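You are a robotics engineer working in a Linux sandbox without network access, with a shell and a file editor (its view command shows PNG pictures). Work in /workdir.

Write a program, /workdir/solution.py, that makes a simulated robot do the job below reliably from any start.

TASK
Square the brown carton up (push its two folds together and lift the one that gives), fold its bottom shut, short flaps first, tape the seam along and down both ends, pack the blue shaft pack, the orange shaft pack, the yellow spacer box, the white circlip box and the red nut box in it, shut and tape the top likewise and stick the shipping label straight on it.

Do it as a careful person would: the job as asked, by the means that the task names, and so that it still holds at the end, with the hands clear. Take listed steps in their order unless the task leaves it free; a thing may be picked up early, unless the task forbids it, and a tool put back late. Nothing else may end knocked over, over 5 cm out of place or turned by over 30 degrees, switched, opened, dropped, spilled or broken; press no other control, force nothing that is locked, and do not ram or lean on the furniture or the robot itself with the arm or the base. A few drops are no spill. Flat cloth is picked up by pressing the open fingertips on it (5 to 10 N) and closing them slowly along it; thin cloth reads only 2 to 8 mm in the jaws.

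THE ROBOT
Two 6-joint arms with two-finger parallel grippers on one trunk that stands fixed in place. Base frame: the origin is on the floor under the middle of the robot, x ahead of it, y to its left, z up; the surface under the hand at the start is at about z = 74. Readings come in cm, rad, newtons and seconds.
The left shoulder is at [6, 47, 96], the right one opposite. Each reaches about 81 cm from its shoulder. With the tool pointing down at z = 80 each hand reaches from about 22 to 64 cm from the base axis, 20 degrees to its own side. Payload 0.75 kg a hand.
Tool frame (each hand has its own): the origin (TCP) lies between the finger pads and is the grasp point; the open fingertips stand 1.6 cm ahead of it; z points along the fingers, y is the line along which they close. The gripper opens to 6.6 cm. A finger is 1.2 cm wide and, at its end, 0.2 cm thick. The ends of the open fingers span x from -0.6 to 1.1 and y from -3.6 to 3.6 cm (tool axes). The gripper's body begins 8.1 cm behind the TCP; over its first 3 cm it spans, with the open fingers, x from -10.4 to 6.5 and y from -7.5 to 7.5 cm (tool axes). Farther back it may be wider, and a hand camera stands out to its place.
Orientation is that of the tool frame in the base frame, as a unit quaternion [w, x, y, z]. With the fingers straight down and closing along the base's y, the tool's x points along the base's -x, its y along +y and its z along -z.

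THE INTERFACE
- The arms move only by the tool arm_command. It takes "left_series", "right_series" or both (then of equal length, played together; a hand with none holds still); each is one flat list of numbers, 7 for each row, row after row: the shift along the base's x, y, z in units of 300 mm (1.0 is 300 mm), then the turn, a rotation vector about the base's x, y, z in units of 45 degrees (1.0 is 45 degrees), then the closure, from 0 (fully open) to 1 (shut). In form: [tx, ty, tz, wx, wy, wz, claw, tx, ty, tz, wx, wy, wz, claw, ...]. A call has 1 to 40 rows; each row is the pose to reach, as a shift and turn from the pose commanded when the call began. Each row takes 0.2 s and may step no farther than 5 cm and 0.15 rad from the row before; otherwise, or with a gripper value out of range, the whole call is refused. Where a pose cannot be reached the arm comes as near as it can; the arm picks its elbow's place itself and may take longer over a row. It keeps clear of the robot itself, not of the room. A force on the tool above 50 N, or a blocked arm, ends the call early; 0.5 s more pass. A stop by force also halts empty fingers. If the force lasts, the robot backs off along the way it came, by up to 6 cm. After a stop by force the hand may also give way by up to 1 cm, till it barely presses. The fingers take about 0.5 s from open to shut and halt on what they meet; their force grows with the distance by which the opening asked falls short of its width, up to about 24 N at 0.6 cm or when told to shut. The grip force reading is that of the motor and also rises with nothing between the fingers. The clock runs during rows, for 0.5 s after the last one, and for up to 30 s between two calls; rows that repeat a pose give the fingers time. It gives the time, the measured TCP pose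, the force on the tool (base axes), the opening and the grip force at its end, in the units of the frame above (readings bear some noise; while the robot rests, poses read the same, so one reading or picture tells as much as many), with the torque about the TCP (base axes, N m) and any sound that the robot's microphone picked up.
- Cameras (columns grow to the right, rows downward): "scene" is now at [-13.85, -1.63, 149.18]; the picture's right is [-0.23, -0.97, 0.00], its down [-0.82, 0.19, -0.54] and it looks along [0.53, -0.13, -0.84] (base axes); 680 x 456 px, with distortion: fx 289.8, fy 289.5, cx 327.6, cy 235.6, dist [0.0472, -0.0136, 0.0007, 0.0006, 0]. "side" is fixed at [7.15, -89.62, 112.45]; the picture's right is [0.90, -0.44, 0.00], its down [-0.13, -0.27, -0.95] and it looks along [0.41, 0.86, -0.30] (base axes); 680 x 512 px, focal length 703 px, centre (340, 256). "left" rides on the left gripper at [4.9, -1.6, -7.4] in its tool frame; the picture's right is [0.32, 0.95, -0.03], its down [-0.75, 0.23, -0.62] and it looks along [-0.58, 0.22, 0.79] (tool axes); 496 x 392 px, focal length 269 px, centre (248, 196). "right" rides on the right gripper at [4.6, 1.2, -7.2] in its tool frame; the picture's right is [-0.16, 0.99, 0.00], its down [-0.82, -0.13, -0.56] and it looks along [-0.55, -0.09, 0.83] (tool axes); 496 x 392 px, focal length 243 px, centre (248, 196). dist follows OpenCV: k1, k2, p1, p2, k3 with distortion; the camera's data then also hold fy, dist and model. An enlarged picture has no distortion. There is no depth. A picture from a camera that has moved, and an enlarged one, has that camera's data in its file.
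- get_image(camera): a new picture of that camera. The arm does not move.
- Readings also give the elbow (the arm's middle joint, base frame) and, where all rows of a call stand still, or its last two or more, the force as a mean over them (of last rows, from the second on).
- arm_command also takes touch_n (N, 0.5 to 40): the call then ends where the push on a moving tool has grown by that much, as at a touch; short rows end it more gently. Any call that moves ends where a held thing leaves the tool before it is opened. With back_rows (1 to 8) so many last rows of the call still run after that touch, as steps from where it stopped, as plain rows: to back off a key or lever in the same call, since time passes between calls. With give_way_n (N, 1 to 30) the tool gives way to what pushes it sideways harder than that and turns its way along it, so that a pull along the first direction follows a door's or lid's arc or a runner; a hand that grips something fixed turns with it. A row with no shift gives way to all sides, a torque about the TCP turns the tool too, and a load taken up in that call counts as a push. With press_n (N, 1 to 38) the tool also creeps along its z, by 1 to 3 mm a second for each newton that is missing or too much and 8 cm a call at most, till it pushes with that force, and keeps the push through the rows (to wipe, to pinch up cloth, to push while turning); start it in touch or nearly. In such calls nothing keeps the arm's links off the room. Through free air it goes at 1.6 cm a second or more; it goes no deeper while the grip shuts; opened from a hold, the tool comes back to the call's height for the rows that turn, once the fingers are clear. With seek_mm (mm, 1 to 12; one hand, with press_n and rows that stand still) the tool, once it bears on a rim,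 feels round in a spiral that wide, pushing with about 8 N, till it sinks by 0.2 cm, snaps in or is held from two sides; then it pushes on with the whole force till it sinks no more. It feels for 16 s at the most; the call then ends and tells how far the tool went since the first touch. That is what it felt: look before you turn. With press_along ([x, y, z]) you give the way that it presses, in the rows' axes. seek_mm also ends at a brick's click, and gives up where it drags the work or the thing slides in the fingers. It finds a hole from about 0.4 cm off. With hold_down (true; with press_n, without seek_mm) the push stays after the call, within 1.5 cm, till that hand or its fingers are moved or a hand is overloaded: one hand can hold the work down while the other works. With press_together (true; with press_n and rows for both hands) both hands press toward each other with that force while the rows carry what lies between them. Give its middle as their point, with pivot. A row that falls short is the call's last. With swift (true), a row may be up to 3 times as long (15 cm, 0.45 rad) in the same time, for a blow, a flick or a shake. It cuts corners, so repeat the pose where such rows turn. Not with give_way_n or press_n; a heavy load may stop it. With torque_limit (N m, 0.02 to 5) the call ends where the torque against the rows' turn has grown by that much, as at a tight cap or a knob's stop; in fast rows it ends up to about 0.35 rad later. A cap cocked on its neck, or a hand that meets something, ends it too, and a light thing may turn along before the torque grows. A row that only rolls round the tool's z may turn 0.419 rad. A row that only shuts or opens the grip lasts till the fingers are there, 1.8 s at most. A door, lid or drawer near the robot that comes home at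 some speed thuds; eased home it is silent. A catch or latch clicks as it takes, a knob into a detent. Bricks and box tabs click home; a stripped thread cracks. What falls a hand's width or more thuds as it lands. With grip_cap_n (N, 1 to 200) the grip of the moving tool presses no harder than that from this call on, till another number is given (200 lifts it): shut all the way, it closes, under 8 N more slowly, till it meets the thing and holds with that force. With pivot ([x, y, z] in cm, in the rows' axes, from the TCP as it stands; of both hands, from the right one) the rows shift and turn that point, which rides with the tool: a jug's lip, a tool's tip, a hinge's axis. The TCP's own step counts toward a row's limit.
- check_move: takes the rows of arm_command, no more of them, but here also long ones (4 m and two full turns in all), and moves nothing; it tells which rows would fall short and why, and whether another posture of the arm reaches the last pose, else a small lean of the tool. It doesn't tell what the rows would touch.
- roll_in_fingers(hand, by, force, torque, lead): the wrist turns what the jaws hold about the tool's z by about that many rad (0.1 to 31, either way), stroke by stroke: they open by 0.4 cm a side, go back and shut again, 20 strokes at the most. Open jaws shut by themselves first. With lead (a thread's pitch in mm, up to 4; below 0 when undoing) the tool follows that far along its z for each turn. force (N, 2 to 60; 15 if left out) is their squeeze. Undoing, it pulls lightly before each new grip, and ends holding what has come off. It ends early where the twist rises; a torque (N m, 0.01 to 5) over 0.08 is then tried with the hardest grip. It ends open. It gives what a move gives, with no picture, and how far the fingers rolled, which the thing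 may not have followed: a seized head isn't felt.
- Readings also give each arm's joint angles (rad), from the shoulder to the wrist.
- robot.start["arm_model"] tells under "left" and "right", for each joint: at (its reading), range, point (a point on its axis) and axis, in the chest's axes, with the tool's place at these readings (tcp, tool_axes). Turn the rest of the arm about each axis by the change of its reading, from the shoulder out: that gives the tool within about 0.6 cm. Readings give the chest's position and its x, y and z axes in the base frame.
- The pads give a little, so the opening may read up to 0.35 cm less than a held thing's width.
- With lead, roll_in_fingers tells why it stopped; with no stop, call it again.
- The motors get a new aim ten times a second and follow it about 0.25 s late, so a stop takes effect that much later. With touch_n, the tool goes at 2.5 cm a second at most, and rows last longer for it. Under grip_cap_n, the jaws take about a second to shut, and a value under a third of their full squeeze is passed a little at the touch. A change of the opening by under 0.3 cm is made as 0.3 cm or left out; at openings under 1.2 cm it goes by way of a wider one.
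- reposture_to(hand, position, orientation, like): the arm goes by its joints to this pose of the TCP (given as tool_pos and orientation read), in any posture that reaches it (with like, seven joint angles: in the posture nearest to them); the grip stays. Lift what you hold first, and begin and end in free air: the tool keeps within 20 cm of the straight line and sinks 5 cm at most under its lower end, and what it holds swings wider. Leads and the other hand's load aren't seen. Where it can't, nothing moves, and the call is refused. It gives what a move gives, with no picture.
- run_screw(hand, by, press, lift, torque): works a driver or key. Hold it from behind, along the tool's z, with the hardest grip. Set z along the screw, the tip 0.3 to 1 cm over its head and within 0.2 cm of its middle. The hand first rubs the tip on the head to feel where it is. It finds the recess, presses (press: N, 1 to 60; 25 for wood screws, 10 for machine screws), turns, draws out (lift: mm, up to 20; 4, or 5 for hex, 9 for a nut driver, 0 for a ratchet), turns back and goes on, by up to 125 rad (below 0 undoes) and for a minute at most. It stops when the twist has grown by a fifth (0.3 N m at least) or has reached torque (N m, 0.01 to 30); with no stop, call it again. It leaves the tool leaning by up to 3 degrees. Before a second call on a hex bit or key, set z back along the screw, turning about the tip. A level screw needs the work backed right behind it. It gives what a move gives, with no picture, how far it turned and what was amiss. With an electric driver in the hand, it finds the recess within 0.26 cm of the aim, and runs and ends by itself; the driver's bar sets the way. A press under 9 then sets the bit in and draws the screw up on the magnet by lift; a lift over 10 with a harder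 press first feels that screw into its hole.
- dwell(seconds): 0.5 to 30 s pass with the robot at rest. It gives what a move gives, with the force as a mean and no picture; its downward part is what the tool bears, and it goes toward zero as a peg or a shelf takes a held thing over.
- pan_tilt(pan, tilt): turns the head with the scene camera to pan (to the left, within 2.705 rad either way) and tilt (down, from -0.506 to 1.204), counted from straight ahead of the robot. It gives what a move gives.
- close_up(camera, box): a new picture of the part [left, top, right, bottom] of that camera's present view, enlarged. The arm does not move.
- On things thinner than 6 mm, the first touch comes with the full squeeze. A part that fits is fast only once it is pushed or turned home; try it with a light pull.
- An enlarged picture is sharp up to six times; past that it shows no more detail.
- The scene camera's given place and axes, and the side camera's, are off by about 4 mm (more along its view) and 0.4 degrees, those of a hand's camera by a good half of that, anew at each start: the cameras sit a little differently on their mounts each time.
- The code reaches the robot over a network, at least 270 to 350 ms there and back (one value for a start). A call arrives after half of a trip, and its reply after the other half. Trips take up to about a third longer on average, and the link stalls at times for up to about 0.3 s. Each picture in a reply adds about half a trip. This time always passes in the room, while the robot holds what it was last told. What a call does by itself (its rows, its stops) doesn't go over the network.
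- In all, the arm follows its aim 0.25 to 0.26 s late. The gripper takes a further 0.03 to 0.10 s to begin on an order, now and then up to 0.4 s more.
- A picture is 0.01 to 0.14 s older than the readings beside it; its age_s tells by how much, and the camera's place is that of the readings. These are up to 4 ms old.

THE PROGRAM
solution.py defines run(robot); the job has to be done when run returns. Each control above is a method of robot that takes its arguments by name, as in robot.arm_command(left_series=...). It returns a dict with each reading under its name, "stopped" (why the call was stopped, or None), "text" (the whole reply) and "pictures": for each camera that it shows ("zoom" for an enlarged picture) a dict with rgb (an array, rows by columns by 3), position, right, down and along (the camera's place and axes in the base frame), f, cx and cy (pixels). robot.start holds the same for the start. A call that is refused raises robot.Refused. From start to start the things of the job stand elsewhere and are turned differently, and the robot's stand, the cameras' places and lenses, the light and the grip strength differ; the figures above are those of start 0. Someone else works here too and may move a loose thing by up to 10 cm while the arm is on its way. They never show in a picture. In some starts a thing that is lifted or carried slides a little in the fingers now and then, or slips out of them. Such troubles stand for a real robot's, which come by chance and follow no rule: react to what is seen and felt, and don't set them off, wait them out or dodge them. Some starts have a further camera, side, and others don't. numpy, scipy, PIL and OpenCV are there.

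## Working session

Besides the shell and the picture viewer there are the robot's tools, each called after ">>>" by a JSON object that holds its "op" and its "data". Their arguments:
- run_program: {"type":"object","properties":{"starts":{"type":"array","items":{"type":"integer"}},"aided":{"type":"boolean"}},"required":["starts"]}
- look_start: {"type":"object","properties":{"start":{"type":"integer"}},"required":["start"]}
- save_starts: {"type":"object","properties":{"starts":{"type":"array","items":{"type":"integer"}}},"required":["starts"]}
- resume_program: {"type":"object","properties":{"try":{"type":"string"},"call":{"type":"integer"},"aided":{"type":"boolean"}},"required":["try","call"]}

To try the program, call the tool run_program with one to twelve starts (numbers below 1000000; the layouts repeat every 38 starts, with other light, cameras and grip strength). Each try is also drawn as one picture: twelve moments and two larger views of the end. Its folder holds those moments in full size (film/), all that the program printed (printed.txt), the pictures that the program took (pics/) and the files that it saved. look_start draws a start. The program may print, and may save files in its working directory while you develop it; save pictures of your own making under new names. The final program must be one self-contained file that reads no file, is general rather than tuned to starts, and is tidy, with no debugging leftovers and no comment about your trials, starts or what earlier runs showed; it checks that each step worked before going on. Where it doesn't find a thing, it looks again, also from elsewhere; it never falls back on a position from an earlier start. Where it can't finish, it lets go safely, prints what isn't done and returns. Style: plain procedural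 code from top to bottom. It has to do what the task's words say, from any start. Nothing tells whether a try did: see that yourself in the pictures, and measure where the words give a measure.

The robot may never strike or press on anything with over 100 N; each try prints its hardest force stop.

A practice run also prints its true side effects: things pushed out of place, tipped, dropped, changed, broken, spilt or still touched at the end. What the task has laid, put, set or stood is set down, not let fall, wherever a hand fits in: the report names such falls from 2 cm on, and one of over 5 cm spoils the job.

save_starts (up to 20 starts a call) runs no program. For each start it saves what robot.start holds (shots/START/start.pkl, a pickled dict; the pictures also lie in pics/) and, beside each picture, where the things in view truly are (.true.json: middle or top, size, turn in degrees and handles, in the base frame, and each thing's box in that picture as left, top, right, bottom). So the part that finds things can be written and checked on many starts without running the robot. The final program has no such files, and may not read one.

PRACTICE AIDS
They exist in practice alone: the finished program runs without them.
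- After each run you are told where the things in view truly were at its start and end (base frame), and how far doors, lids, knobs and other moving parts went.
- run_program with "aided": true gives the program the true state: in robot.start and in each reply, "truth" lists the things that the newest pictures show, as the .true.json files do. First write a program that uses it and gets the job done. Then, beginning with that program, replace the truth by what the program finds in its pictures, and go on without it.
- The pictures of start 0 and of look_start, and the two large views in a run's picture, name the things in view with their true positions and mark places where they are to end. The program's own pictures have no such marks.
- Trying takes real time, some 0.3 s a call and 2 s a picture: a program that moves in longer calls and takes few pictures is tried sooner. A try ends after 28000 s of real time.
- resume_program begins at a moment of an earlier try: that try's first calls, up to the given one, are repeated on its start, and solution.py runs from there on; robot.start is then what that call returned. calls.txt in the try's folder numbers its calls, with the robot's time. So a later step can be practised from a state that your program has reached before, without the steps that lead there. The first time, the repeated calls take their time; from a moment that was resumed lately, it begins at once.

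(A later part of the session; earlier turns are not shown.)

```bash
cd /workdir && cat prog/g_carry.py prog/h_shut.py prog/i_take.py prog/k_flip.py prog/n_run.py
```

```text
# ------------------------------------------------------------------ carrying the carton

def standing_frame(x, y, yaw):
    """Middle and axes of the standing carton: on its open flaps or, once it is turned over, on its bottom."""
    return np.array([x, y, world["table"] + MAT + (HINGE_HEIGHTS[0] + FLAP if world["lower flaps"] == OPEN else CARTON_HALF[2])]), turn(Z, yaw)


def note_standing(place):
    things[CARTON] = (*standing_frame(*place), CARTON_HALF)
    solids[CARTON] = carton_blocks(*standing_frame(*place), world["upper flaps"], world["lower flaps"])


def see_standing(*likely_flaps, spread=12.0):
    """Looks at the standing carton; gives its middle, u and w, and notes the angles of its upper flaps."""
    middle, axes, _ = things[CARTON]
    numbers = fit_carton(lambda n: carton_blocks(*standing_frame(*n[:3]), np.minimum(n[4:], 92), world["lower flaps"], n[3]),
                         [np.array([*middle[:2], yaw_of(axes[:, 0]), 90, *flaps]) for flaps in likely_flaps or [world["upper flaps"]]],
                         [2, 2, 8, 3 if world["lower flaps"] == OPEN else 0.5] + [spread] * 4)
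    things[CARTON] = middle, axes, _ = (*standing_frame(*numbers[:3]), CARTON_HALF)
    world["upper flaps"] = np.minimum(numbers[4:], 90)
    return middle, axes[:, 0], axes[:, 1]


def see_shut():
    return see_standing(SHUT, spread=0.01)


def held_shut():
    """Looks at the flaps, which no hand is on, and tells whether they stay shut."""
    see_standing(world["upper flaps"], SHUT, (46, 90, 46, 90), (30, 85, 30, 85), (0, 55, 0, 55), (33, 85, 0, 85), (0, 85, 33, 85))
    return world["upper flaps"][2] > 72


def come_to_carton(plan):
    """Takes hands to the start of the routes that plan() gives as {hand: poses}; anew if the carton was moved meanwhile."""
    for _ in range(4):
        routes, (middle, axes, half) = plan(), things[CARTON]
        for hand in routes:
            travel(hand, routes[hand])
        if axes[2, 2] > 0.5:
            see_standing()
        else:
            see_lying(middle - HALF_LENGTH * axes[:, 0], axes[:, 0], [90])
        if length(corners_of(*things[CARTON]) - corners_of(middle, axes, half)).max() < 0.8:
            return routes
    raise Trouble("the carton does not keep still")


def along(routes, first, last, **how):
    """Moves the hands along a stretch of {hand: poses}."""
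    move(**how, **{hand: poses[first:last] for hand, poses in routes.items()})


def on_short_flap(hand, middle, axes, pitch, splay, back=0.0, opening=0.0):
    """The pose in which a hand pinches the upper short flap on its side, clear of the far flap."""
    flap = turn(Y, -SIDE[hand] * splay)
    fingers = flap @ turn(X, -pitch) @ tool(-Z, x=-Y)
    tip = [-SIDE[hand] * END, np.interp(pitch, [0, 25, 37, 49], [0, 3, 1.8, 0]), HINGE_HEIGHTS[1]] + 4.9 * flap[:, 2]
    return middle + axes @ (tip + back * fingers[:, 2] / fingers[2, 2]), axes @ fingers, opening


def carrying_route(hand, goal, lift, pitch, splay):
    """Poses that come at a short flap, lift the carton, stand it at the goal and leave it."""
    middle, axes, _ = things[CARTON]
    start, tilt = np.array([*middle[:2], yaw_of(axes[:, 0])]), 90 * (axes[2, 2] < 0.5)
    frames = [(middle + lift * Z, axes)]
    for t in np.linspace(0.1, 1, 10):
        place, level = standing_frame(*(start + t * (goal - start)))
        c, s = cos_sin(tilt * (1 - t))
        frames.append((place + (lift + CARTON_HALF[1] * s + (HINGE_HEIGHTS[0] + FLAP) * (c - 1)) * Z, level @ turn(X, tilt * (1 - t))))
    return ([on_short_flap(hand, middle, axes, pitch, splay, back, 5.8) for back in (4.6, 0)]
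            + [on_short_flap(hand, *frame, pitch, splay) for frame in frames + [standing_frame(*goal)]]
            + [on_short_flap(hand, *standing_frame(*goal), angle, splay, back, 4.5) for angle, back in ((pitch, 0), (min(pitch, -10), 5.5))])


def carry_by_flaps(goal, lift=1.5, bearing=0.0):
    """Takes the lying or standing carton by its short flaps and stands it at the goal (x, y, yaw)."""
    best_pitch = 25 if things[CARTON][1][2, 2] < 0.5 else -5
    grips = sorted(itertools.product(range(-29, 50, 6), (10, 16, 4)), key=lambda grip: abs(grip[0] - best_pitch) + 3 * abs(grip[1] - 10))

    def route_of(hand):
        return carrying_route(hand, goal, lift, *roomiest(hand, grips, lambda *grip: carrying_route(hand, goal, lift, *grip), AT_WORK))

    routes = come_to_carton(lambda: {hand: route_of(hand) for hand in HANDS})
    along(routes, 1, 2)
    set_jaws(0, HANDS)
    show("pinch")  # dev
    if min(reading(hand, "width") for hand in HANDS) < 0.12:
        along({hand: poses[1::-1] for hand, poses in routes.items()}, 0, None)
        raise Trouble("a flap is not in the jaws")
    along(routes, 2, 3, step=0.4, push=dict.fromkeys(HANDS, bearing * Z))
    along(routes, 3, -3, step=1.5, swing=5)
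    show("carried"); look("scene"); angles()  # dev
    along(routes, -3, -2, step=0.4, push=dict.fromkeys(HANDS, 0 * Z))
    along(routes, -2, -1, hold=2)
    along(routes, -1, None)
    note_standing(goal)
    see_standing()
# ------------------------------------------------------------------ folding the flaps

def on_carton(tip, fingers, opening, hand="right"):
    """A pose that is given in the carton's own frame; for the left hand, turned by half a turn about the carton's middle."""
    middle, axes, _ = things[CARTON]
    axes = axes @ turn(Z, 180 * (hand == "left"))
    return middle + axes @ tip, axes @ fingers, opening


def with_both(pose, rows, **how):
    """Moves both hands through pose(hand, *row) for each of the rows."""
    move(**how, **{hand: [pose(hand, *row) for row in rows] for hand in HANDS})


def behind_short_flap(hand, angle, back=0.0):
    """A pose with both fingertips on the outside of a short flap."""
    return on_carton([END + back, 0, HINGE_HEIGHTS[1]] + turn(Y, -angle) @ [0.7, 0, 5], tool(lean(-X, 50), x=-Z), 5.6, hand)


def astride_long_flap(hand, roll, opening, up, back=0.0, aside=3.2):
    """A pose with one finger outside a long flap and the other, whose place is given, over the short flap beside it."""
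    fingers = turn(Y, 62) @ turn(Z, -roll) @ tool(-Z, x=X)
    return on_carton([END - 4.3 + back, -aside, HINGE_HEIGHTS[1] + up] + opening / 2 * fingers[:, 1], fingers, opening, hand)


def astride_seam(up, opening, across=0.0, slant=45.0):
    """The left hand's pose with a fingertip over each long flap."""
    return on_carton([-11, across, CARTON_HALF[2] + 0.3 + up], tool(lean(X, slant), x=-X), opening)


def crease_short_flaps():
    """Folds both short flaps in at once, so that the pushes balance. They spring back half way."""
    routes = come_to_carton(lambda: {hand: [behind_short_flap(hand, -20, back) for back in (3, 1)]
                                     + [behind_short_flap(hand, angle) for angle in (0, 22, 45, 70, 90, 110)] for hand in HANDS})
    near, _, far, _ = world["upper flaps"]
    along(routes, 1, None, step=0.8)
    look("scene"); angles("shorts")  # dev
    with_both(behind_short_flap, [(80,), (45,), (45, 7)], step=1.2)
    world["upper flaps"] = (min(near, 3), 55, min(far, 3), 55)


def drawing_over_route(hand):
    """Poses that take a hand astride its long flap: from above or, if that leans inward already, from the end."""
    angle = world["upper flaps"][2 * (hand == "left")]
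    if angle > 15:
        rows = [(80, 6.6, up, back, 5.2) for up, back in ((1.4, 8), (1.2, 4), (1.2, 0))] + [(80, 6.6, 0.3, 0, aside) for aside in np.linspace(5.2, 3.2, 5)]
    else:
        rows = [(20, 6.6, up, back, 4.6 - 0.11 * np.clip(angle, -25, 3)) for up, back in ((4.3, 7.5), (4.3, 2), (3.2, 0))]
        rows += [(roll, 6.6, up) for roll, up in ((20, -0.8), (35, -0.3), (48, 0), (62, 0.2), (80, 0.3))]
    return [astride_long_flap(hand, *row) for row in rows]


def draw_long_flaps_over():
    """Each hand holds a short flap down with one finger, and draws a long flap over it with the other."""
    routes = come_to_carton(lambda: {hand: drawing_over_route(hand) for hand in HANDS})
    along(routes, 1, 4, step=1.2)
    exert(left=-15 * Z, right=-15 * Z)
    along(routes, 4, None, step=1, push={hand: things[CARTON][1] @ [0, -6.5 * SIDE[hand], -15] for hand in HANDS})
    show("rolled"); look("scene"); angles()  # dev
    with_both(astride_long_flap, [(80, 4.6, 0.3), (80, 2.2, 0.3)], step=0.3, hold=3)
    show("closed")  # dev
    see_standing((65, 90, 65, 90))


def press_long_flaps_down():
    """The left hand takes both long flaps over from above, and presses them shut once the right hand is out."""
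    move(step=0.5, hold=1, push={"left": 0 * Z}, left=[astride_long_flap("left", 80, 6.6, 0.4)])
    move(step=1.2, left=[astride_long_flap("left", 80, 6.6, up, back) for up, back in ((0.8, 0), (0.9, 4), (1.2, 8))])
    see_standing((65, 90, 33, 86))
    route = [astride_seam(up, 6.6, across) for up, across in ((10, 3.5), (6, 3), (5.2, 0), (2.6, 0))]
    travel("left", route)
    move(step=0.8, left=route[1:])
    look("scene"); angles("astride"); show("astride", ["left"])  # dev
    move(step=0.4, hold=1, push={"right": 0 * Z}, right=[astride_long_flap("right", 80, 4.5, 0.3)])
    move(step=1, right=[astride_long_flap("right", 80, 4.5, up, back) for up, back in ((0.5, 0), (0.7, 4), (1.1, 8))])
    look("scene"); angles("out")  # dev
    move(step=0.6, left=[astride_seam(1, 6.6), astride_seam(0, 5)])


def fold_shut():
    """Folds the short flaps in and the long ones over them. The left hand stays and holds these down."""
    if world["upper flaps"][2] > 72:
        along(come_to_carton(lambda: {"left": [astride_seam(up, 5) for up in (5, 0)]}), 1, None, step=0.8)
    else:
        if max(world["upper flaps"][::2]) <= 15:
            crease_short_flaps()
        draw_long_flaps_over()
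        ckpt()  # dev
        press_long_flaps_down()
    exert(left=-12 * Z)
    show("held", ["left"])  # dev
    if pose_now("left")[0][2] > pose_sent("left")[0][2] + 1.2:
        raise Trouble("the flaps do not go down")
    park("right")
    see_shut()
# ------------------------------------------------------------------ taking things and setting them down

GUN_GRIP, GUN_ROLLER, GUN_HANDLE = np.array([-3.9, -1.7, -2.1]), np.array([14.5, -5.15, 0.0]), 2.4
WEIGHTS = {**dict.fromkeys(PACKS, 5.5), **dict.fromkeys(BOXES, 1.5), GUN: 3.5, LABEL: 0.0}
SQUEEZES = {**dict.fromkeys(PACKS, 20), **dict.fromkeys(BOXES, 12), GUN: 200}


def check_unmoved(hand, name):
    """Looks at a thing from the hand that is about to take it."""
    if not (confirmed(name, look(hand)) or confirmed(name, look_closely(corners_of(*things[name]), 5))):
        raise Trouble(f"the {name} was moved")


def gripped(hand, name):
    width = GUN_HANDLE if name == GUN else 2 * things[name][2][1]
    return -1.0 < reading(hand, "width") - width < 1.4


def balls_of(blocks):
    """Rows of x, y, z and radius of balls that fill the blocks."""
    return np.array([[*(middle + way * axes[:, 0]), length(half[1:])] for middle, axes, half in blocks
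                     for way in np.linspace(-1, 1, int(half[0] / half[1]) + 1) * (half[0] - half[1])])


def note_grip(hand, name, frame):
    """Notes that a hand holds a thing whose middle and axes are now as the frame gives them."""
    (tip, fingers), (middle, axes) = pose_now(hand), frame[:2]
    balls = balls_of(gun_blocks(middle, axes) if name == GUN else [(middle, axes, things[name][2])])
    balls[:, :3] = (balls[:, :3] - tip) @ fingers
    arms[hand].update({"holds": name, "grip": ((tip - middle) @ axes, axes.T @ fingers), "load": balls, "weight": WEIGHTS[name],
                       "weight point": (middle - tip) @ fingers, "working point": (middle + axes @ GUN_ROLLER * (name == GUN) - tip) @ fingers})
    solids.pop(name, None)


def close_on(hand, name):
    """Shuts the jaws on a thing, which squares itself up between them."""
    if pose_now(hand)[0][2] > pose_sent(hand)[0][2] + 0.8:
        raise Trouble(f"the fingers do not get round the {name}")
    set_jaws(0, [hand], SQUEEZES[name])
    show("grip " + name, [hand])  # dev
    if not gripped(hand, name):
        raise Trouble(f"the {name} is not in the jaws")
    (tip, fingers), (middle, axes, _) = pose_now(hand), things[name]
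    squared = matrix_of(np.cross(axes[:, 1], fingers[:, 1]) * np.sign(axes[:, 1] @ fingers[:, 1])) @ axes
    offset = (tip - middle) @ axes * [1, 0, 1] + GUN_GRIP * Y * (name == GUN)
    note_grip(hand, name, (tip - squared @ offset, squared))


def take(hand, name, route):
    """Takes a thing and lifts it. route() gives the poses that lead to the grip, from where the thing was last seen."""
    travel(hand, route())
    check_unmoved(hand, name)
    move(**{hand: route()[1:2]})
    move(step=0.7, hold=1, **{hand: route()[2:]})
    close_on(hand, name)
    move(step=0.5, hold=2, **{hand: [shifted(hand, 2 * Z)]})
    show("trial", [hand]); note("strength", strength_to_spare(hand, *pose_now(hand), WEIGHTS[name]), arms[hand]["strength"])  # dev
    if pose_now(hand)[0][2] < pose_sent(hand)[0][2] - 1.2:
        arms[hand]["strength"] -= 6 + min(strength_to_spare(hand, *pose_now(hand), WEIGHTS[name]), 6)
        move(step=0.5, **{hand: [shifted(hand, -2 * Z)]})
        raise Trouble(f"the {name} is too heavy at this reach")
    move(step=0.8, **{hand: [shifted(hand, (8 if name == GUN else 3) * Z)]})
    show("lifted", [hand])  # dev
    if not gripped(hand, name):
        raise Trouble(f"the {name} has slipped out")


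def holding_at(hand, frame):
    """The pose that brings what a hand holds to this middle and these axes."""
    return in_frame(frame, *arms[hand]["grip"], arms[hand]["opening"])


def carried_frame(hand):
    (tip, fingers), (offset, grip) = pose_now(hand), arms[hand]["grip"]
    return tip - fingers @ grip.T @ offset, fingers @ grip.T


def see_in_hand(hand):
    """Corrects the noted grip by a picture, since a thing may slide or swing between the pads."""
    name, (middle, axes), grip = arms[hand]["holds"], carried_frame(hand), arms[hand]["grip"][0]
    if not gripped(hand, name):
        raise Trouble(f"the {name} has slipped out")

    def block(numbers):
        turned = axes @ matrix_of(np.radians(numbers[3:]))
        return middle + axes @ (grip + numbers[:3]) - turned @ grip, turned, things[name][2]

    def shape(numbers):
        return looks_of(name, block(numbers))[0]

    guesses = [np.array([0, 0, 0, 0, swing, 0]) for swing in (0, 6, -6, 12, -12, 18, -18, 25, -25, 33, -33)]
    view = look_closely(np.vstack(shape(guesses[0])), 5)
    hidden = hidden_part(view, as_parts(solids[CARTON]) if middle[2] < things[CARTON][0][2] + 5 else ())
    numbers, agreement, seen = best_fit(view, name.split()[0], hidden, shape, guesses, [0.5, 0.1, 0.4, 2, 8, 0.5])
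    dev_view("held", view, parts=shape(numbers)); note("in hand", name, numbers, agreement, seen, dev_off(name, block(numbers)))  # dev
    if agreement > 0.65 and seen > 0.25:
        note_grip(hand, name, block(numbers))


def put_down(hand, frame):
    """Sets what a hand holds on the table, with this middle and these axes."""
    name, (middle, axes) = arms[hand]["holds"], frame[:2]
    route = [holding_at(hand, (middle + up * Z, axes)) for up in (10 if name == GUN else 5, 3, 0)]
    travel(hand, route)
    move(step=1, **{hand: route[1:2]})
    move(step=0.5, hold=1, **{hand: route[2:]})
    release(hand, FULL_OPENING)
    note_place(name, (middle, axes, things[name][2]))
    withdraw(hand, 7)


def release(hand, opening):
    let_go_of_load(hand)
    move(hold=1, **{hand: [pose_sent(hand)]})
    set_jaws(opening, [hand])
# ------------------------------------------------------------------ turning the carton over

def on_end_wall(hand, frame, height, twist, tilt, out=0.0, up=0.0):
    """The pose in which both pads of a hand bear on the end wall on its side."""
    half_turn = turn(Z, 180 * (hand == "left"))
    tip = [CARTON_HALF[0] + 0.6 * abs(cos_sin(tilt)[1]) + out, 0, height]
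    return in_frame((frame[0] + up * Z, frame[1] @ half_turn), tip, turn(X, twist) @ tool(lean(-X, 90 - tilt), x=Z), FULL_OPENING)


def squeezing_route(hand, goal, way, twist, tilt):
    """Poses that come at an end wall, carry the carton to the goal and leave it. With a way of 1 or -1 they roll it over."""
    middle, axes, _ = things[CARTON]
    start, height = np.array([*middle[:2], yaw_of(axes[:, 0])]), -1.5 if way else 2.5
    poses = [on_end_wall(hand, (middle, axes), height, twist, tilt, out, up) for out, up in ((2.5, 6), (2, 0), (0, 0))]
    for t, lift in [(t, 2.5 if way else 0.8) for t in np.linspace(0, 1, 19)] + [(1, 0)]:
        (place, level), (c, s) = standing_frame(*(start + t * (goal - start))), cos_sin(180 * t * abs(way))
        rolled = level @ turn(X, 180 * t * way)
        above_mat = (place[2] - world["table"] - MAT + height) * c if c > 0 else (height - CARTON_HALF[2]) * c
        frame = place * FLAT + (world["table"] + MAT + min(above_mat + lift + 20 * s, 21)) * Z - height * rolled[:, 2], rolled
        poses.append(on_end_wall(hand, frame, height, twist, tilt * c))
    return poses + [on_end_wall(hand, frame, height, twist, tilt * c, out, up) for out, up in ((2.5, 0.3), (3, 7))]


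def carry_by_ends(goal, way=0):
    """Takes the standing carton between both hands and stands it at the goal; with a way of 1 or -1, the other way up."""
    grips = sorted(itertools.product(range(-180, 180, 10), (17, -17)), key=lambda grip: -grip[1] * cos_sin(grip[0])[0])

    def route_of(hand):
        return squeezing_route(hand, goal, way, *roomiest(hand, grips, lambda *grip: squeezing_route(hand, goal, way, *grip), AT_WORK))

    def squeeze(yaw):
        return {hand: 18 * SIDE[hand] * heading(yaw) for hand in HANDS}

    routes = come_to_carton(lambda: {hand: route_of(hand) for hand in HANDS})
    along(routes, 1, 2)
    along(routes, 2, 3, step=0.5)
    exert(**squeeze(yaw_of(things[CARTON][1][:, 0])))
    show("squeeze")  # dev
    along(routes, 3, 4, step=0.6)
    along(routes, 4, -3, step=1.5, swing=5, push=squeeze(goal[2]))
    show("carried"); look("scene"); angles()  # dev
    along(routes, -3, -2, step=0.4, hold=1)
    exert(left=0 * Z, right=0 * Z)
    along(routes, -2, None, step=1.2)
    if way:
        world.update({"lower flaps": SHUT, "upper flaps": OPEN})
    note_standing(goal)
    see_standing()
# ------------------------------------------------------------------ the job

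def back_away(hand):
    """Draws a hand back from what it is near."""
    for _ in range(4):
        if clearance(hand, arms[hand]["joints"][None], arms[hand]["opening"])[0] < 2.5:
            withdraw(hand, 5)


def free_hand(hand):
    """Puts back what a hand still holds, lets go of the rest and parks the arm."""
    name = arms[hand]["holds"]
    if name and gripped(hand, name) and carried_frame(hand)[0][2] > things[name][0][2] + 1:
        back_away(hand)
        put_down(hand, things[name])
    else:
        release(hand, min(float(reading(hand, "width")) + 2.5, FULL_OPENING))
        if name:
            note_place(name, things[name])
    back_away(hand)
    park(hand)


def free_hands():
    """Brings both hands clear after a step has gone wrong."""
    for action in [lambda: exert(left=0 * Z, right=0 * Z)] + [functools.partial(free_hand, hand) for hand in HANDS[::-1] * 2]:
        try:
            action()
        except Trouble as trouble:
            note("RECOVERY", str(trouble))  # dev
            print(f"While clearing the hands: {trouble}.")


def run(robot):
    wake_up(robot)
    steps = [("finding the things", survey),
             ("making room", make_room),
             ("squaring the carton up", square_up),
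             ("standing it on its top", lambda: carry_by_flaps(world["packing place"])),
             ("bringing it to the taping place", lambda: carry_by_flaps(world["taping place"])),
             ("shutting and taping its bottom", seal),
             ("bringing it to the packing place", lambda: carry_by_ends(world["packing place"])),
             ("turning it over", lambda: carry_by_ends(world["packing place"], 1)),
             ("spreading its flaps", splay_flaps),
             *[(f"packing the {name}", functools.partial(pack, name)) for name in PACKS + BOXES],
             ("bringing it back to the taping place", lambda: carry_by_flaps(world["taping place"], 0.5, 7)),
             ("shutting and taping its top", seal),
             ("sticking the label on", stick_label)]
    failures = 0
    steps = dev_steps(steps)  # dev
    while steps and failures < 5:
        try:
            steps[0][1]()
            steps, failures = steps[1:], 0
            DEV["left"] = len(steps); ckpt(steps[0][0] if steps else "DONE")  # dev
        except Trouble as trouble:
            dev_trouble(trouble)  # dev
            print(f"Trouble in {steps[0][0]}: {trouble}.")
            failures += 1
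            free_hands()
    if steps:
        print("Not done: " + ", ".join(title for title, _ in steps) + ".")
```

```bash
cd /workdir && cat prog/dev.py exp/go.py exp/one.py; cat tools/s.sh tools/l.sh
```

```text
# ---- dev only
import pickle, base64, json, builtins, time, traceback, zlib
np.set_printoptions(precision=2, suppress=True, linewidth=220)
DEV = {'n': 0, 'truth': {}, 'clock': 0}
_log = open('log.txt', 'w'); _jl = open('joints.txt', 'w')
def _f(a):
    if isinstance(a, (float, np.floating)): return f'{a:.2f}'
    if isinstance(a, dict): return '{' + ' '.join(f'{k}:{_f(v)}' for k, v in a.items()) + '}'
    if isinstance(a, (list, tuple)): return '(' + ' '.join(_f(v) for v in a) + ')'
    return str(a)
def note(*a): builtins.print(DEV['n'], *map(_f, a), file=_log, flush=True)
def dev_reply(control, r):
    DEV['n'] += 1; DEV['clock'] = r.get('clock', DEV['clock'])
    link['sounds'] = link.get('sounds', '') + ' '.join(re.findall(r'heard.*', r['text']))
    for t in r.get('truth') or []: DEV['truth'][t['name']] = dict(t, n=DEV['n'])
    if control not in ('get_image', 'close_up', 'pan_tilt'):
        extra = [l[:170] for l in r['text'].split('\n') if l and not l.startswith(('clock', 'left_', 'right_', 'chest', 'head', 'left joints', 'right joints', 'stops so far'))]
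        if extra: note('!', extra)
def dev_moved(hand, row, stop, options):
    builtins.print(json.dumps([DEV['n'], hand, list(row), list(joints_now(hand)), list(reading(hand, 'wrist_force')), bool(stop), bool(arms[hand]['exact']), bool(arms[hand]['holds'])]), file=_jl, flush=True)
    if np.abs(joints_now(hand) - row[6:12]).max() > 0.3 and not stop: note('OFF POSTURE', hand, joints_now(hand), row[6:12])
def dev_unreachable(hand, cut):
    o = postures_for(hand, cut[0], cut[1]); m = joint_margin(o); k = m.max(1).argmin()
    note('UNREACHABLE', hand, 'now', arms[hand]['joints'], 'worst', k, len(o), cut[0][k], o[k, 0], o[k, 1], 'first', o[0, 0], 'last', o[-1, 0])
def dev_state(): return dict(arms=arms, world=world, solids=solids, things=things, DEV=DEV, link={k: v for k, v in link.items() if k != 'robot'})
def ckpt(name=''):
    pickle.dump(dev_state(), open(f"state_{DEV['n']}.pkl", 'wb')); note('CKPT', name, 't', DEV['clock'], 'cpu', time.process_time())
def dev_resume(robot):
    s = pickle.loads(zlib.decompress(base64.b64decode(STATE)))
    for k, v in s.items(): globals()[k].update(v)
    link['robot'] = robot
    for h in HANDS:
        if 'weight' not in arms[h]: let_go_of_load(h)
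        arms[h]['strength'] = 126.0 if arms[h].get('strength', 117) == 117 else arms[h]['strength']
    world.setdefault('packed', {}); world.setdefault('corner angle', 2.0)
    if 'mat' not in world: note_table(np.array([42.1, -8.5, world['table']]), turn(Z, -94.6))
    globals()['wake_up'] = lambda robot: None
    if not things:
        old = dict(solids); solids.clear()
        for n, b in old.items():
            if n != 'feeder': note_place(n, b)
def dev_view(tag, view, **more):
    v = dict(view); v['rgb'] = cv2.imencode('.png', view['rgb'])[1]
    pickle.dump(dict(tag=tag, view={k: x for k, x in v.items() if k == 'rgb' or np.size(x) < 50}, **dev_state(), **more), open(f"view_{DEV['n']:04d}_{tag}.pkl", 'wb'))
def show(tag='', hands=HANDS):
    for h in hands:
        p, R = pose_now(h); pc, Rc, _ = pose_sent(h)
        note(tag, h[0], 'p', p, 'dp', p - pc, 'dR', np.degrees(vector_of(R @ Rc.T)).round(1), 'F', reading(h, 'wrist_force'), 'w', reading(h, 'width'))
def angles(tag=''):
    T = DEV['truth']; c = T.get('brown carton')
    if c: note(tag, 'carton', c['centre'], c['yaw'], c['tilt'], '' if c['n'] == DEV['n'] else '(old)', {k[13:].replace(' flap', '').replace('bottom', 'B').replace('top', 'T').replace(' ', ''): str(t['now']) for k, t in sorted(T.items()) if 'now' in t and t['n'] == DEV['n'] and min(abs(t['now']), abs(t['now'] - 90)) > 1.5})
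def dev_main(robot, job):
    try:
        if STATE: dev_resume(robot)
        for t in robot.start.get('truth') or []: DEV['truth'][t['name']] = dict(t, n=DEV['n'])
        job(robot)
    except Exception as e:
        note('CRASH', type(e).__name__, str(e)[:250], [f'{f.name}:{f.lineno}' for f in traceback.extract_tb(e.__traceback__)][1:])
        if 'Rb' in str(type(robot)): raise
    ckpt('end')
def dev_spotted(name, view, fit):
    t = DEV['truth'].get(name.replace('white ship', 'ship')); m, ax, half = things[name]; e = ''
    if t and t['n'] == DEV['n']:
        c = np.array(t['centre']) + (8 * heading(t['yaw']) + 0.3 * Z if name == CARTON else 0); d = m - c
        e = ('err', d - DEV.get('gauge', 0), round((yaw_of(ax[:, 0]) - t['yaw'] + 45) % 90 - 45, 1))
        if name == CARTON and world['table felt'] and 'gauge' not in DEV: DEV['gauge'] = d
    if world['table felt']: note('spotted', name, view['camera'], fit[0], fit[1], m, round(yaw_of(ax[:, 0]), 1), *e)
def dev_gun(tag):
    look_closely(corners_of(*things[CARTON]), 25); g = DEV['truth'].get(GUN); snd = (link['sounds'].count('rip'), 'snap' * link['sounds'].count('snap'))
    M, B, _ = things[CARTON]; p, R = pose_now('right'); pc, Rc, _ = pose_sent('right'); w = arms['right']['working point']; c = DEV['truth'][CARTON]
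    c = np.array(c['centre']) + DEV['gauge'] + 8.2 * heading(c['yaw'] + 90); r = ''
    if g and g['n'] == DEV['n']:
        C = np.array(g['centre']); d = unit(np.array(g['handles'][0]) - C); m, ax = carried_frame('right')
        z = unit(ax[:, 2] - d * (ax[:, 2] @ d)); a = -turn(z, -10.4) @ d; r = (C + 14.5 * a - 5.15 * np.cross(z, a) + DEV['gauge'] - M) @ B
    note(tag, 'true', r, 'model', (p + R @ w - M) @ B, 'sent', (pc + Rc @ w - M) @ B, 'w', reading('right', 'width'), 'carton', (c - M) @ B, *snd)
def dev_off(name, block):
    t = DEV['truth'].get(name.replace('white ship', 'ship'))
    return ('off', (block[0] - t['centre'] - DEV['gauge']) @ block[1]) if t and t['n'] == DEV['n'] else ''
def dev_inside(hand):
    dev_view('inside', look(hand)); M, B, _ = things[CARTON]
    note('inside', [(n.split()[0], (t['centre'] + DEV['gauge'] - M) @ B, t['yaw'], t.get('tilt')) for n in PACKS + BOXES + ('shipping label',) for t in [DEV['truth'].get(n)] if t and t['n'] == DEV['n'] and length(t['centre'] - M) < 16])
def dev_steps(steps): return steps[len(steps) - DEV.get('left', len(steps)):]
def dev_trouble(e):
    note('TROUBLE', str(e)[:250], [f'{f.name}:{f.lineno}' for f in traceback.extract_tb(e.__traceback__)][1:]); ckpt('trouble')
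    DEV['troubles'] = DEV.get('troubles', 0) + 1
    if 'Rb' in str(type(link['robot'])) or DEV['troubles'] > DEV.get('allow', 7): raise e
    dev_view('trouble', look_closely(np.array([45, 0, 78]), 32))
def dev_label(tag):
    p = pose_now('left')[0] if tag != 'stuck' else things[CARTON][0]
    dev_view('label', look_closely(p, 14)); t = DEV['truth'].get('shipping label'); M, B, _ = things[CARTON]
    if t and t['n'] == DEV['n']: note('label', tag, (t['centre'] + DEV['gauge'] - M) @ B, t['yaw'], t['tilt'], t['foot_top_z'] - M[2], 'carton', yaw_of(B[:, 0]))
def job(robot):
    DEV['allow']=DEV.get('troubles',0)+3
    whole(robot)
def job(robot):
    DEV['allow']=DEV.get('troubles',0)+1
    global dev_steps
    old=dev_steps
    def dev_steps(steps):
        s=old(steps); return s[:1]+[(t,lambda: 1/0) for t,_ in s[1:]]
    whole(robot)
#!/bin/bash
# s.sh RUN : one-line stage summary and troubles
cd /workdir; for R in $(ls -d runs/$1_* | sort -V); do echo "== ${R#runs/} $(grep -E 'CKPT [a-zD]' $R/log.txt | grep -vE 'CKPT (trouble|end)' | tail -1 | cut -c1-70)"; grep -E "TROUBLE|CRASH|RECOVERY|OFF POST|thud|${G:-zzzz}" $R/log.txt | cut -c1-${W:-190}; done
#!/bin/bash
# l.sh [n dirs] [grep -v pattern]: logs of the last run(s)
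cd /workdir; for R in $(ls -dt runs/* | head -${1:-1} | sort); do echo "== $R"; grep -Ev "${2:-^$}" $R/log.txt | cut -c1-${W:-260}; tail -3 $R/printed.txt; done
```

```bash
cd /workdir && grep -E " on |rolled|seen|in hand|tape|TROUB|!" runs/090_*/log.txt | cut -c1-190
```

```text
233 rolled l p [35.41 -6.27 95.72] dp [-0.43 -0.05 -0.07] dR [-0.9  1.5  0.5] F [-2.  10.8 10.3] w 6.55
233 rolled r p [ 39.53 -23.25  95.88] dp [0.15 0.06 0.1 ] dR [ 1.4 -1.5  0.8] F [-8.3 -5.2 14.8] w 6.52
235 ! (stopped in row 10 (right hand): the held thing left the tool; the commanded pose is now the measured one)
253 spotted red tape gun scene 0.98 0.98 [ 45.21 -44.91  77.52] -22.30
256 spotted red tape gun right 1.00 0.89 [ 44.87 -44.76  77.52] -21.90 err [-0.17 -0.06 -0.17] 0.10
259 grip red tape gun r p [ 40.68 -44.83  75.48] dp [0.06 0.04 0.06] dR [-0.4 -0.2  0. ] F [-8.1 -2.6  5. ] w 2.18
265 in hand red tape gun [ 0.01 -0.05  0.32 -0.65 13.89  0.18] 0.92 0.65 (off [ 0.07 -0.2   0.13])
267 seen true [19.15  4.06  8.51] model [18.85  3.96  8.56] sent [18.74  4.22  9.02] w 2.18 carton [ 0.06 -0.31  0.17] 0 
271 on 0.23 true [14.75 -0.13  0.14] model [14.7   0.01  0.57] sent [14.93 -0.    0.8 ] w 2.18 carton [ 0.06 -0.31  0.17] 0 
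272 ! (heard: rip)
273 rolled true [14.73 -0.02  4.34] model [14.5  -0.18  5.17] sent [14.7 -0.   5.4] w 2.18 carton [ 0.06 -0.31  0.17] 1 
276 ! (heard: snap, rip)
277 on -0.21 true [10.91  0.03  6.34] model [11.33  0.08  6.15] sent [11.3  -0.    5.94] w 2.18 carton [ 0.13 -0.37  0.17] 2 snap
278 ! (heard: rip, rip)
279 rolled true [-0.1  -0.07  6.24] model [ 0.37 -0.24  5.98] sent [0.   0.   6.15] w 2.18 carton [ 0.13 -0.37  0.17] 4 snap
286 in hand red tape gun [ 0.19  0.07 -0.11  0.   -0.01 -0.87] 0.92 0.60 (off [ 0.14  0.14 -0.01])
289 ! (heard: rip)
290 on 0.24 true [ 0.32 -0.22  6.28] model [ 0.38 -0.09  6.15] sent [ 0.5  -0.    6.39] w 2.18 carton [-0.18 -0.17  0.17] 5 snap
291 ! (heard: rip, rip)
292 rolled true [-6.92  0.02  6.26] model [-6.68  0.21  6.16] sent [-7.    0.    6.15] w 2.18 carton [-0.18 -0.17  0.17] 7 snap
293 ! (heard: rip)
294 ! (heard: rip)
295 on 0.30 true [-11.91  -0.22   6.18] model [-12.39   0.06   6.15] sent [-12.5   -0.     6.45] w 2.18 carton [-0.04 -0.17  0.17] 9 snap
297 rolled true [-16.2   -0.59   4.31] model [-16.34  -0.34   4.51] sent [-15.6    0.     6.15] w 2.18 carton [-0.04 -0.17  0.17] 9 snap
300 on 0.42 true [-15.04  -0.88   2.78] model [-14.7   -0.38   3.95] sent [-15.12  -0.     4.61] w 2.23 carton [-0.04 -0.17  0.17] 9 snap
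302 rolled true [-15.12  -1.8   -1.55] model [-14.31  -0.04   0.27] sent [-14.7  -0.    0.4] w 2.25 carton [-0.18 -0.17  0.17] 9 snap
303 ! (heard: snap)
306 in hand red tape gun [ 0.97 -0.19  0.19  5.33  0.28 -0.61] 0.98 0.09 (off [ 0.28 -0.12  0.18])
319 tape [1.76 1.73 1.73 1.77 1.79 1.8  1.81 1.83 1.88 0.99 1.  ]
325 spotted red tape gun scene 0.99 0.99 [ 45.52 -45.14  77.52] -22.50
328 spotted red tape gun right 1.00 0.90 [ 45.17 -45.01  77.52] -22.10 err [-0.17 -0.12 -0.17] -0.10
331 grip red tape gun r p [ 40.9  -45.07  75.42] dp [-0.01  0.05  0.  ] dR [-0.3  0.   0.3] F [-8.   0.4  6.1] w 2.18
337 in hand red tape gun [-0.14 -0.02  0.26 -0.56 14.2   0.25] 0.92 0.65 (off [ 0.04 -0.16  0.12])
339 seen true [19.38  4.    8.7 ] model [19.21  3.93  8.71] sent [19.19  4.04  9.14] w 2.18 carton [-0.06  0.06  0.17] 9 snapsnap
342 ! (heard: rip)
343 on 0.35 true [14.73 -0.13  0.15] model [14.7   0.04  0.59] sent [15.05 -0.    0.8 ] w 2.18 carton [-0.13  0.12  0.17] 1 
344 ! (heard: rip)
345 rolled true [14.81 -0.2   3.75] model [14.39 -0.07  5.04] sent [14.7  0.   5.4] w 2.23 carton [-0.13  0.12  0.17] 2 
348 ! (heard: rip)
349 on -0.13 true [10.62  0.01  6.39] model [11.33  0.06  6.15] sent [11.3  -0.    6.02] w 2.18 carton [-0.13  0.12  0.17] 3 
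350 ! (heard: rip, rip, rip)
351 rolled true [-0.44 -0.06  6.27] model [ 0.42 -0.13  5.94] sent [-0.    0.    6.15] w 2.18 carton [-0.13  0.12  0.17] 6 
358 in hand red tape gun [ 0.35  0.06 -0.09 -0.1  -0.17 -0.82] 0.92 0.60 (off [0.18 0.18 0.02])
361 ! (heard: rip)
362 on 0.17 true [ 0.22 -0.32  6.18] model [ 0.42 -0.15  6.15] sent [0.5  0.   6.32] w 2.18 carton [-0.03  0.05  0.17] 7 
363 ! (heard: rip, rip, rip)
364 rolled true [-6.98 -0.02  6.18] model [-6.74  0.26  6.14] sent [-7.    0.    6.15] w 2.18 carton [0.12 0.05 0.17] 10 
365 ! (heard: rip)
366 ! (heard: rip)
367 on 0.46 true [-11.68  -0.58   6.31] model [-12.4   -0.01   6.15] sent [-12.5   -0.     6.61] w 2.2 carton [0.12 0.05 0.17] 12 
369 rolled true [-16.5   -0.78   3.69] model [-16.38  -0.32   4.21] sent [-15.6   -0.     6.15] w 2.18 carton [-0.03  0.05  0.17] 12 
372 on 0.61 true [-14.8   -0.74   3.08] model [-14.7    0.03   4.39] sent [-15.31  -0.     4.61] w 2.23 carton [-0.03  0.05  0.17] 12 
374 on 0.57 true [-14.98  -0.92   2.68] model [-14.7    0.07   4.65] sent [-15.27  -0.     4.61] w 2.28 carton [-0.03  0.05  0.17] 12 
375 ! (heard: rip)
376 rolled true [-15.14  -2.84  -2.09] model [-14.53   0.05   0.19] sent [-14.7  -0.    0.4] w 2.32 carton [-0.03  0.05  0.17] 13 
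377 ! (heard: snap)
380 in hand red tape gun [ 1.23 -0.2   0.38  4.8  -1.85 -0.58] 0.99 0.10 (off [-0.25 -0.26  0.21])
393 tape [1.74 1.73 1.73 1.77 1.79 1.81 1.81 1.84 1.88 2.6  1.67]
396 tape [2.1  2.12]
```

```bash
cd /workdir && for r in 086_start0 088_start23 088_start12 089_start7; do echo $r; grep -E " on |rolled t|tape \[" runs/${r}*/log.txt | grep -E "model \[-1[3-6]|tape" | cut -c1-130; done
```

```text
086_start0
307 rolled true [-16.27  -0.99   3.9 ] model [-16.35  -0.3    4.41] sent [-15.6    0.     6.15] w 2.2 carton [0.36 0.11 0.17] 9 
310 on 0.11 true [-14.88  -0.61   3.08] model [-14.7   -0.01   4.05] sent [-14.81  -0.     4.6 ] w 2.2 carton [0.36 0.11 0.17] 9 
312 rolled true [-14.88  -1.57  -2.2 ] model [-14.36  -0.12  -0.66] sent [-14.7   0.   -0.6] w 2.23 carton [0.36 0.11 0.17] 11 
088_start23
320 rolled true [-15.75  -1.39   3.88] model [-16.16  -0.26   4.44] sent [-15.6    0.     6.15] w 2.18 carton [ 0.28 -0.14  0.17] 
323 on 0.12 true [-14.93  -1.66   2.88] model [-14.7    0.05   4.22] sent [-14.82  -0.     4.6 ] w 2.24 carton [ 0.34 -0.06  0.17]
325 rolled true [-15.09  -2.8   -1.74] model [-14.38  -0.05   0.03] sent [-14.7  -0.    0.4] w 2.26 carton [ 0.34 -0.06  0.17] 11 
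341 tape [1.8  1.77 1.78 1.8  1.82 1.82 1.8  1.82 1.86 2.52 1.78]
343 tape [1.87 1.88]
599 rolled true [-15.37  -1.24   4.09] model [-16.11  -0.31   4.39] sent [-15.6   -0.     6.15] w 2.18 carton [ 0.27 16.26 -0.03] 
602 on -0.06 true [-14.95  -1.16   3.  ] model [-14.7    0.02   4.19] sent [-14.64   0.     4.6 ] w 2.21 carton [ 0.27 16.26 -0.03
604 rolled true [-15.01  -1.85  -1.34] model [-14.68  -0.15   0.2 ] sent [-14.7   0.    0.4] w 2.24 carton [ 0.27 16.26 -0.03] 15 
620 tape [1.85 1.82 1.84 1.83 1.84 1.85 1.84 1.87 1.91 2.35 2.22]
622 tape [1.9  1.98]
088_start12
316 rolled true [-16.31  -0.94   3.38] model [-16.3   -0.32   4.55] sent [-15.6    0.     6.15] w 2.2 carton [-0.07 -0.13  0.17] 9
319 on 0.37 true [-14.88  -0.73   2.29] model [-14.7    0.09   4.23] sent [-15.07  -0.     4.6 ] w 2.24 carton [-0.07 -0.13  0.17]
321 rolled true [-14.99  -1.94  -2.57] model [-14.21  -0.02   0.25] sent [-14.7   0.    0.4] w 2.34 carton [-0.07 -0.13  0.17] 9 
395 rolled true [-16.7   -0.69   2.89] model [-16.29  -0.34   4.51] sent [-15.6   -0.     6.15] w 2.2 carton [0.03 0.11 0.17] 9 
398 on 0.58 true [-14.7   -0.96   2.28] model [-14.7   -0.02   4.39] sent [-15.28  -0.     4.61] w 2.24 carton [0.03 0.11 0.17] 9 
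400 on 0.51 true [-14.68  -0.82   1.9 ] model [-14.7    0.08   4.52] sent [-15.21  -0.     4.61] w 2.31 carton [0.03 0.11 0.17] 9 
402 rolled true [-15.15  -3.16  -3.18] model [-14.4   -0.03   0.11] sent [-14.7  -0.    0.4] w 2.34 carton [0.03 0.11 0.17] 9 
476 rolled true [-16.81  -1.     2.79] model [-16.25  -0.29   4.44] sent [-15.6   -0.     6.15] w 2.2 carton [0.08 0.07 0.17] 9 
479 on 0.53 true [-14.77  -0.68   2.41] model [-14.7    0.11   4.26] sent [-15.23  -0.     4.6 ] w 2.24 carton [0.08 0.07 0.17] 9 
481 on 0.58 true [-14.74  -1.01   1.97] model [-14.7   -0.05   4.54] sent [-15.28  -0.     4.61] w 2.31 carton [0.08 0.07 0.17] 9 
483 rolled true [-15.16  -2.98  -2.82] model [-14.42  -0.01   0.28] sent [-14.7   0.    0.4] w 2.34 carton [0.08 0.07 0.17] 10 
498 tape [1.88 1.92 1.89 1.94 1.93 1.95 1.95 1.97 2.03 2.15 1.52]
500 tape [1.01 1.  ]
545 on 1.88 true [-14.27  -7.64   5.71] model [-13.5   -0.64   6.15] sent [-12.58  -0.02   8.03] w 2.2 carton [-0.02  0.02  0.17] 
547 on 2.00 true [-14.73  -8.03   3.71] model [-13.8   -0.61   6.15] sent [-12.59  -0.02   8.14] w 2.2 carton [-0.02  0.02  0.17] 
549 rolled true [-16.77  -7.62   1.52] model [-16.22  -0.49   4.22] sent [-15.6   -0.     6.15] w 2.2 carton [-0.02  0.02  0.17] 0
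552 on 0.77 true [-14.79  -7.35   1.15] model [-14.7    0.23   4.43] sent [-15.47  -0.01   4.6 ] w 2.27 carton [-0.02  0.02  0.17]
554 on 0.89 true [-15.02  -8.18   0.66] model [-14.7    0.14   4.4 ] sent [-15.59  -0.01   4.61] w 2.31 carton [-0.02  0.02  0.17]
556 rolled true [-15.33 -10.05  -3.79] model [-13.76   0.08   0.24] sent [-14.7  -0.    0.4] w 2.42 carton [-0.02  0.02  0.17] 0 
572 tape [1.88 1.89 1.9  1.93 1.95 1.97 1.97 1.96 2.01 2.17 1.53]
574 tape [1. 1.]
619 on 2.52 true [-15.61  -4.29   3.08] model [-13.8   -0.57   6.15] sent [-12.66  -0.04   8.66] w 1.99 carton [-0.1  -0.01  0.17]
621 on 2.72 true [-15.42  -4.38   0.44] model [-13.68  -0.74   6.15] sent [-12.65  -0.05   8.87] w 1.99 carton [-0.1  -0.01  0.17]
623 rolled true [-17.5   -4.09  -2.79] model [-16.35  -0.59   3.3 ] sent [-15.6   -0.     6.15] w 1.99 carton [-0.1  -0.01  0.17] 
626 on 0.79 true [-15.    -3.85  -2.98] model [-14.7    0.04   4.02] sent [-15.49  -0.02   4.6 ] w 2.06 carton [-0.1  -0.01  0.17]
628 on 1.05 true [-15.42  -6.32  -3.3 ] model [-14.7   -0.01   4.43] sent [-15.75  -0.03   4.61] w 2.2 carton [-0.1  -0.01  0.17] 
630 rolled true [-14.94  -6.67  -8.64] model [-14.02   0.02  -0.11] sent [-14.7  -0.    0.4] w 2.31 carton [0.1  0.09 0.17] 0 
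089_start7
289 on 1.41 true [-13.08  -6.44   6.56] model [-13.28  -0.32   6.15] sent [-12.54  -0.02   7.56] w 1.95 carton [-0.18 -0.26  0.17]
293 rolled true [-16.23  -7.04   4.53] model [-16.32  -0.33   4.47] sent [-15.6   -0.     6.15] w 1.92 carton [-0.18 -0.26  0.17] 
296 on 0.16 true [-15.1   -7.52   4.07] model [-14.7    0.12   4.12] sent [-14.86  -0.     4.6 ] w 1.95 carton [-0.18 -0.26  0.17]
298 rolled true [-14.99  -8.6    0.47] model [-14.06  -0.04   0.46] sent [-14.7  -0.    0.4] w 1.96 carton [ 0.25 -0.25  0.17] 3 s
315 tape [1.68 0.96 0.96 0.97 0.98 0.98 0.98 0.98 0.99 1.   0.99]
355 tape [1.69 0.96 0.96 0.98 0.98 0.98 0.98 0.98 0.99 0.99 0.99]
381 tape [1.69 0.96 0.97 0.98 0.98 0.98 0.98 0.98 0.99 1.   1.  ]
407 tape [1.7  0.95 0.96 0.98 0.98 0.98 0.98 0.98 0.99 0.99 0.99]
```

```bash
cd /workdir && ls runs/090_start7/pics | sed -n 1,60p | tr '\n' ' '; cat tools/vw.py | head -30
```

```text
261_zoom.json 261_zoom.png 262_zoom.json 262_zoom.png 265_zoom.json 265_zoom.png 267_scene.json 267_scene.png 271_zoom.json 271_zoom.png 275_scene.json 275_scene.png 278_zoom.json 278_zoom.png 281_zoom.json 281_zoom.png 285_scene.json 285_scene.png 288_scene.json 288_scene.png 293_zoom.json 293_zoom.png 294_zoom.json 294_zoom.png 297_right.json 297_right.png 307_zoom.json 307_zoom.png 308_zoom.json 308_zoom.png 309_zoom.json 309_zoom.png 313_zoom.json 313_zoom.png 315_zoom.json 315_zoom.png 320_zoom.json 320_zoom.png 322_zoom.json 322_zoom.png 329_zoom.json 329_zoom.png 330_zoom.json 330_zoom.png 333_zoom.json 333_zoom.png 335_zoom.json 335_zoom.png 339_zoom.json 339_zoom.png 341_zoom.json 341_zoom.png 344_zoom.json 344_zoom.png 346_zoom.json 346_zoom.png 350_zoom.json 350_zoom.png 363_zoom.json 363_zoom.png # vw.py run cols scale n n n ... : saved views with fitted outline
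import sys; A=sys.argv[1:]
exec(open('/workdir/tools/env.py').read())
ims=[]
for n in A[3:]:
    r,n=(n.split(':') if ':' in n else (A[0],n))
    for f in sorted(glob.glob(f'runs/{r}/view_*{n}*')) if not n.isdigit() else glob.glob(f'runs/{r}/view_{int(n):04d}*')[:1]:
        d=load(f); im=d['view']['rgb'].copy()
        if 'parts' in d and not os.environ.get('RAW'): im=draw(d['view'],d['parts'])
        cv2.putText(im,f.split('start')[1].replace('/view_',' ')[:-4],(3,16),0,0.55,(255,255,0),2); ims.append(im)
mont(ims,int(A[1]),float(A[2]))
```

```bash
cd /workdir && python3 -c "
import cv2,numpy as np
ims=[cv2.imread(f'runs/090_start7/pics/{n}_zoom.png') for n in (339,341,344,346)]
cv2.imwrite('v/a.png',np.vstack([np.hstack(ims[:2]),np.hstack(ims[2:])]))"
```

```text
(no output)
```

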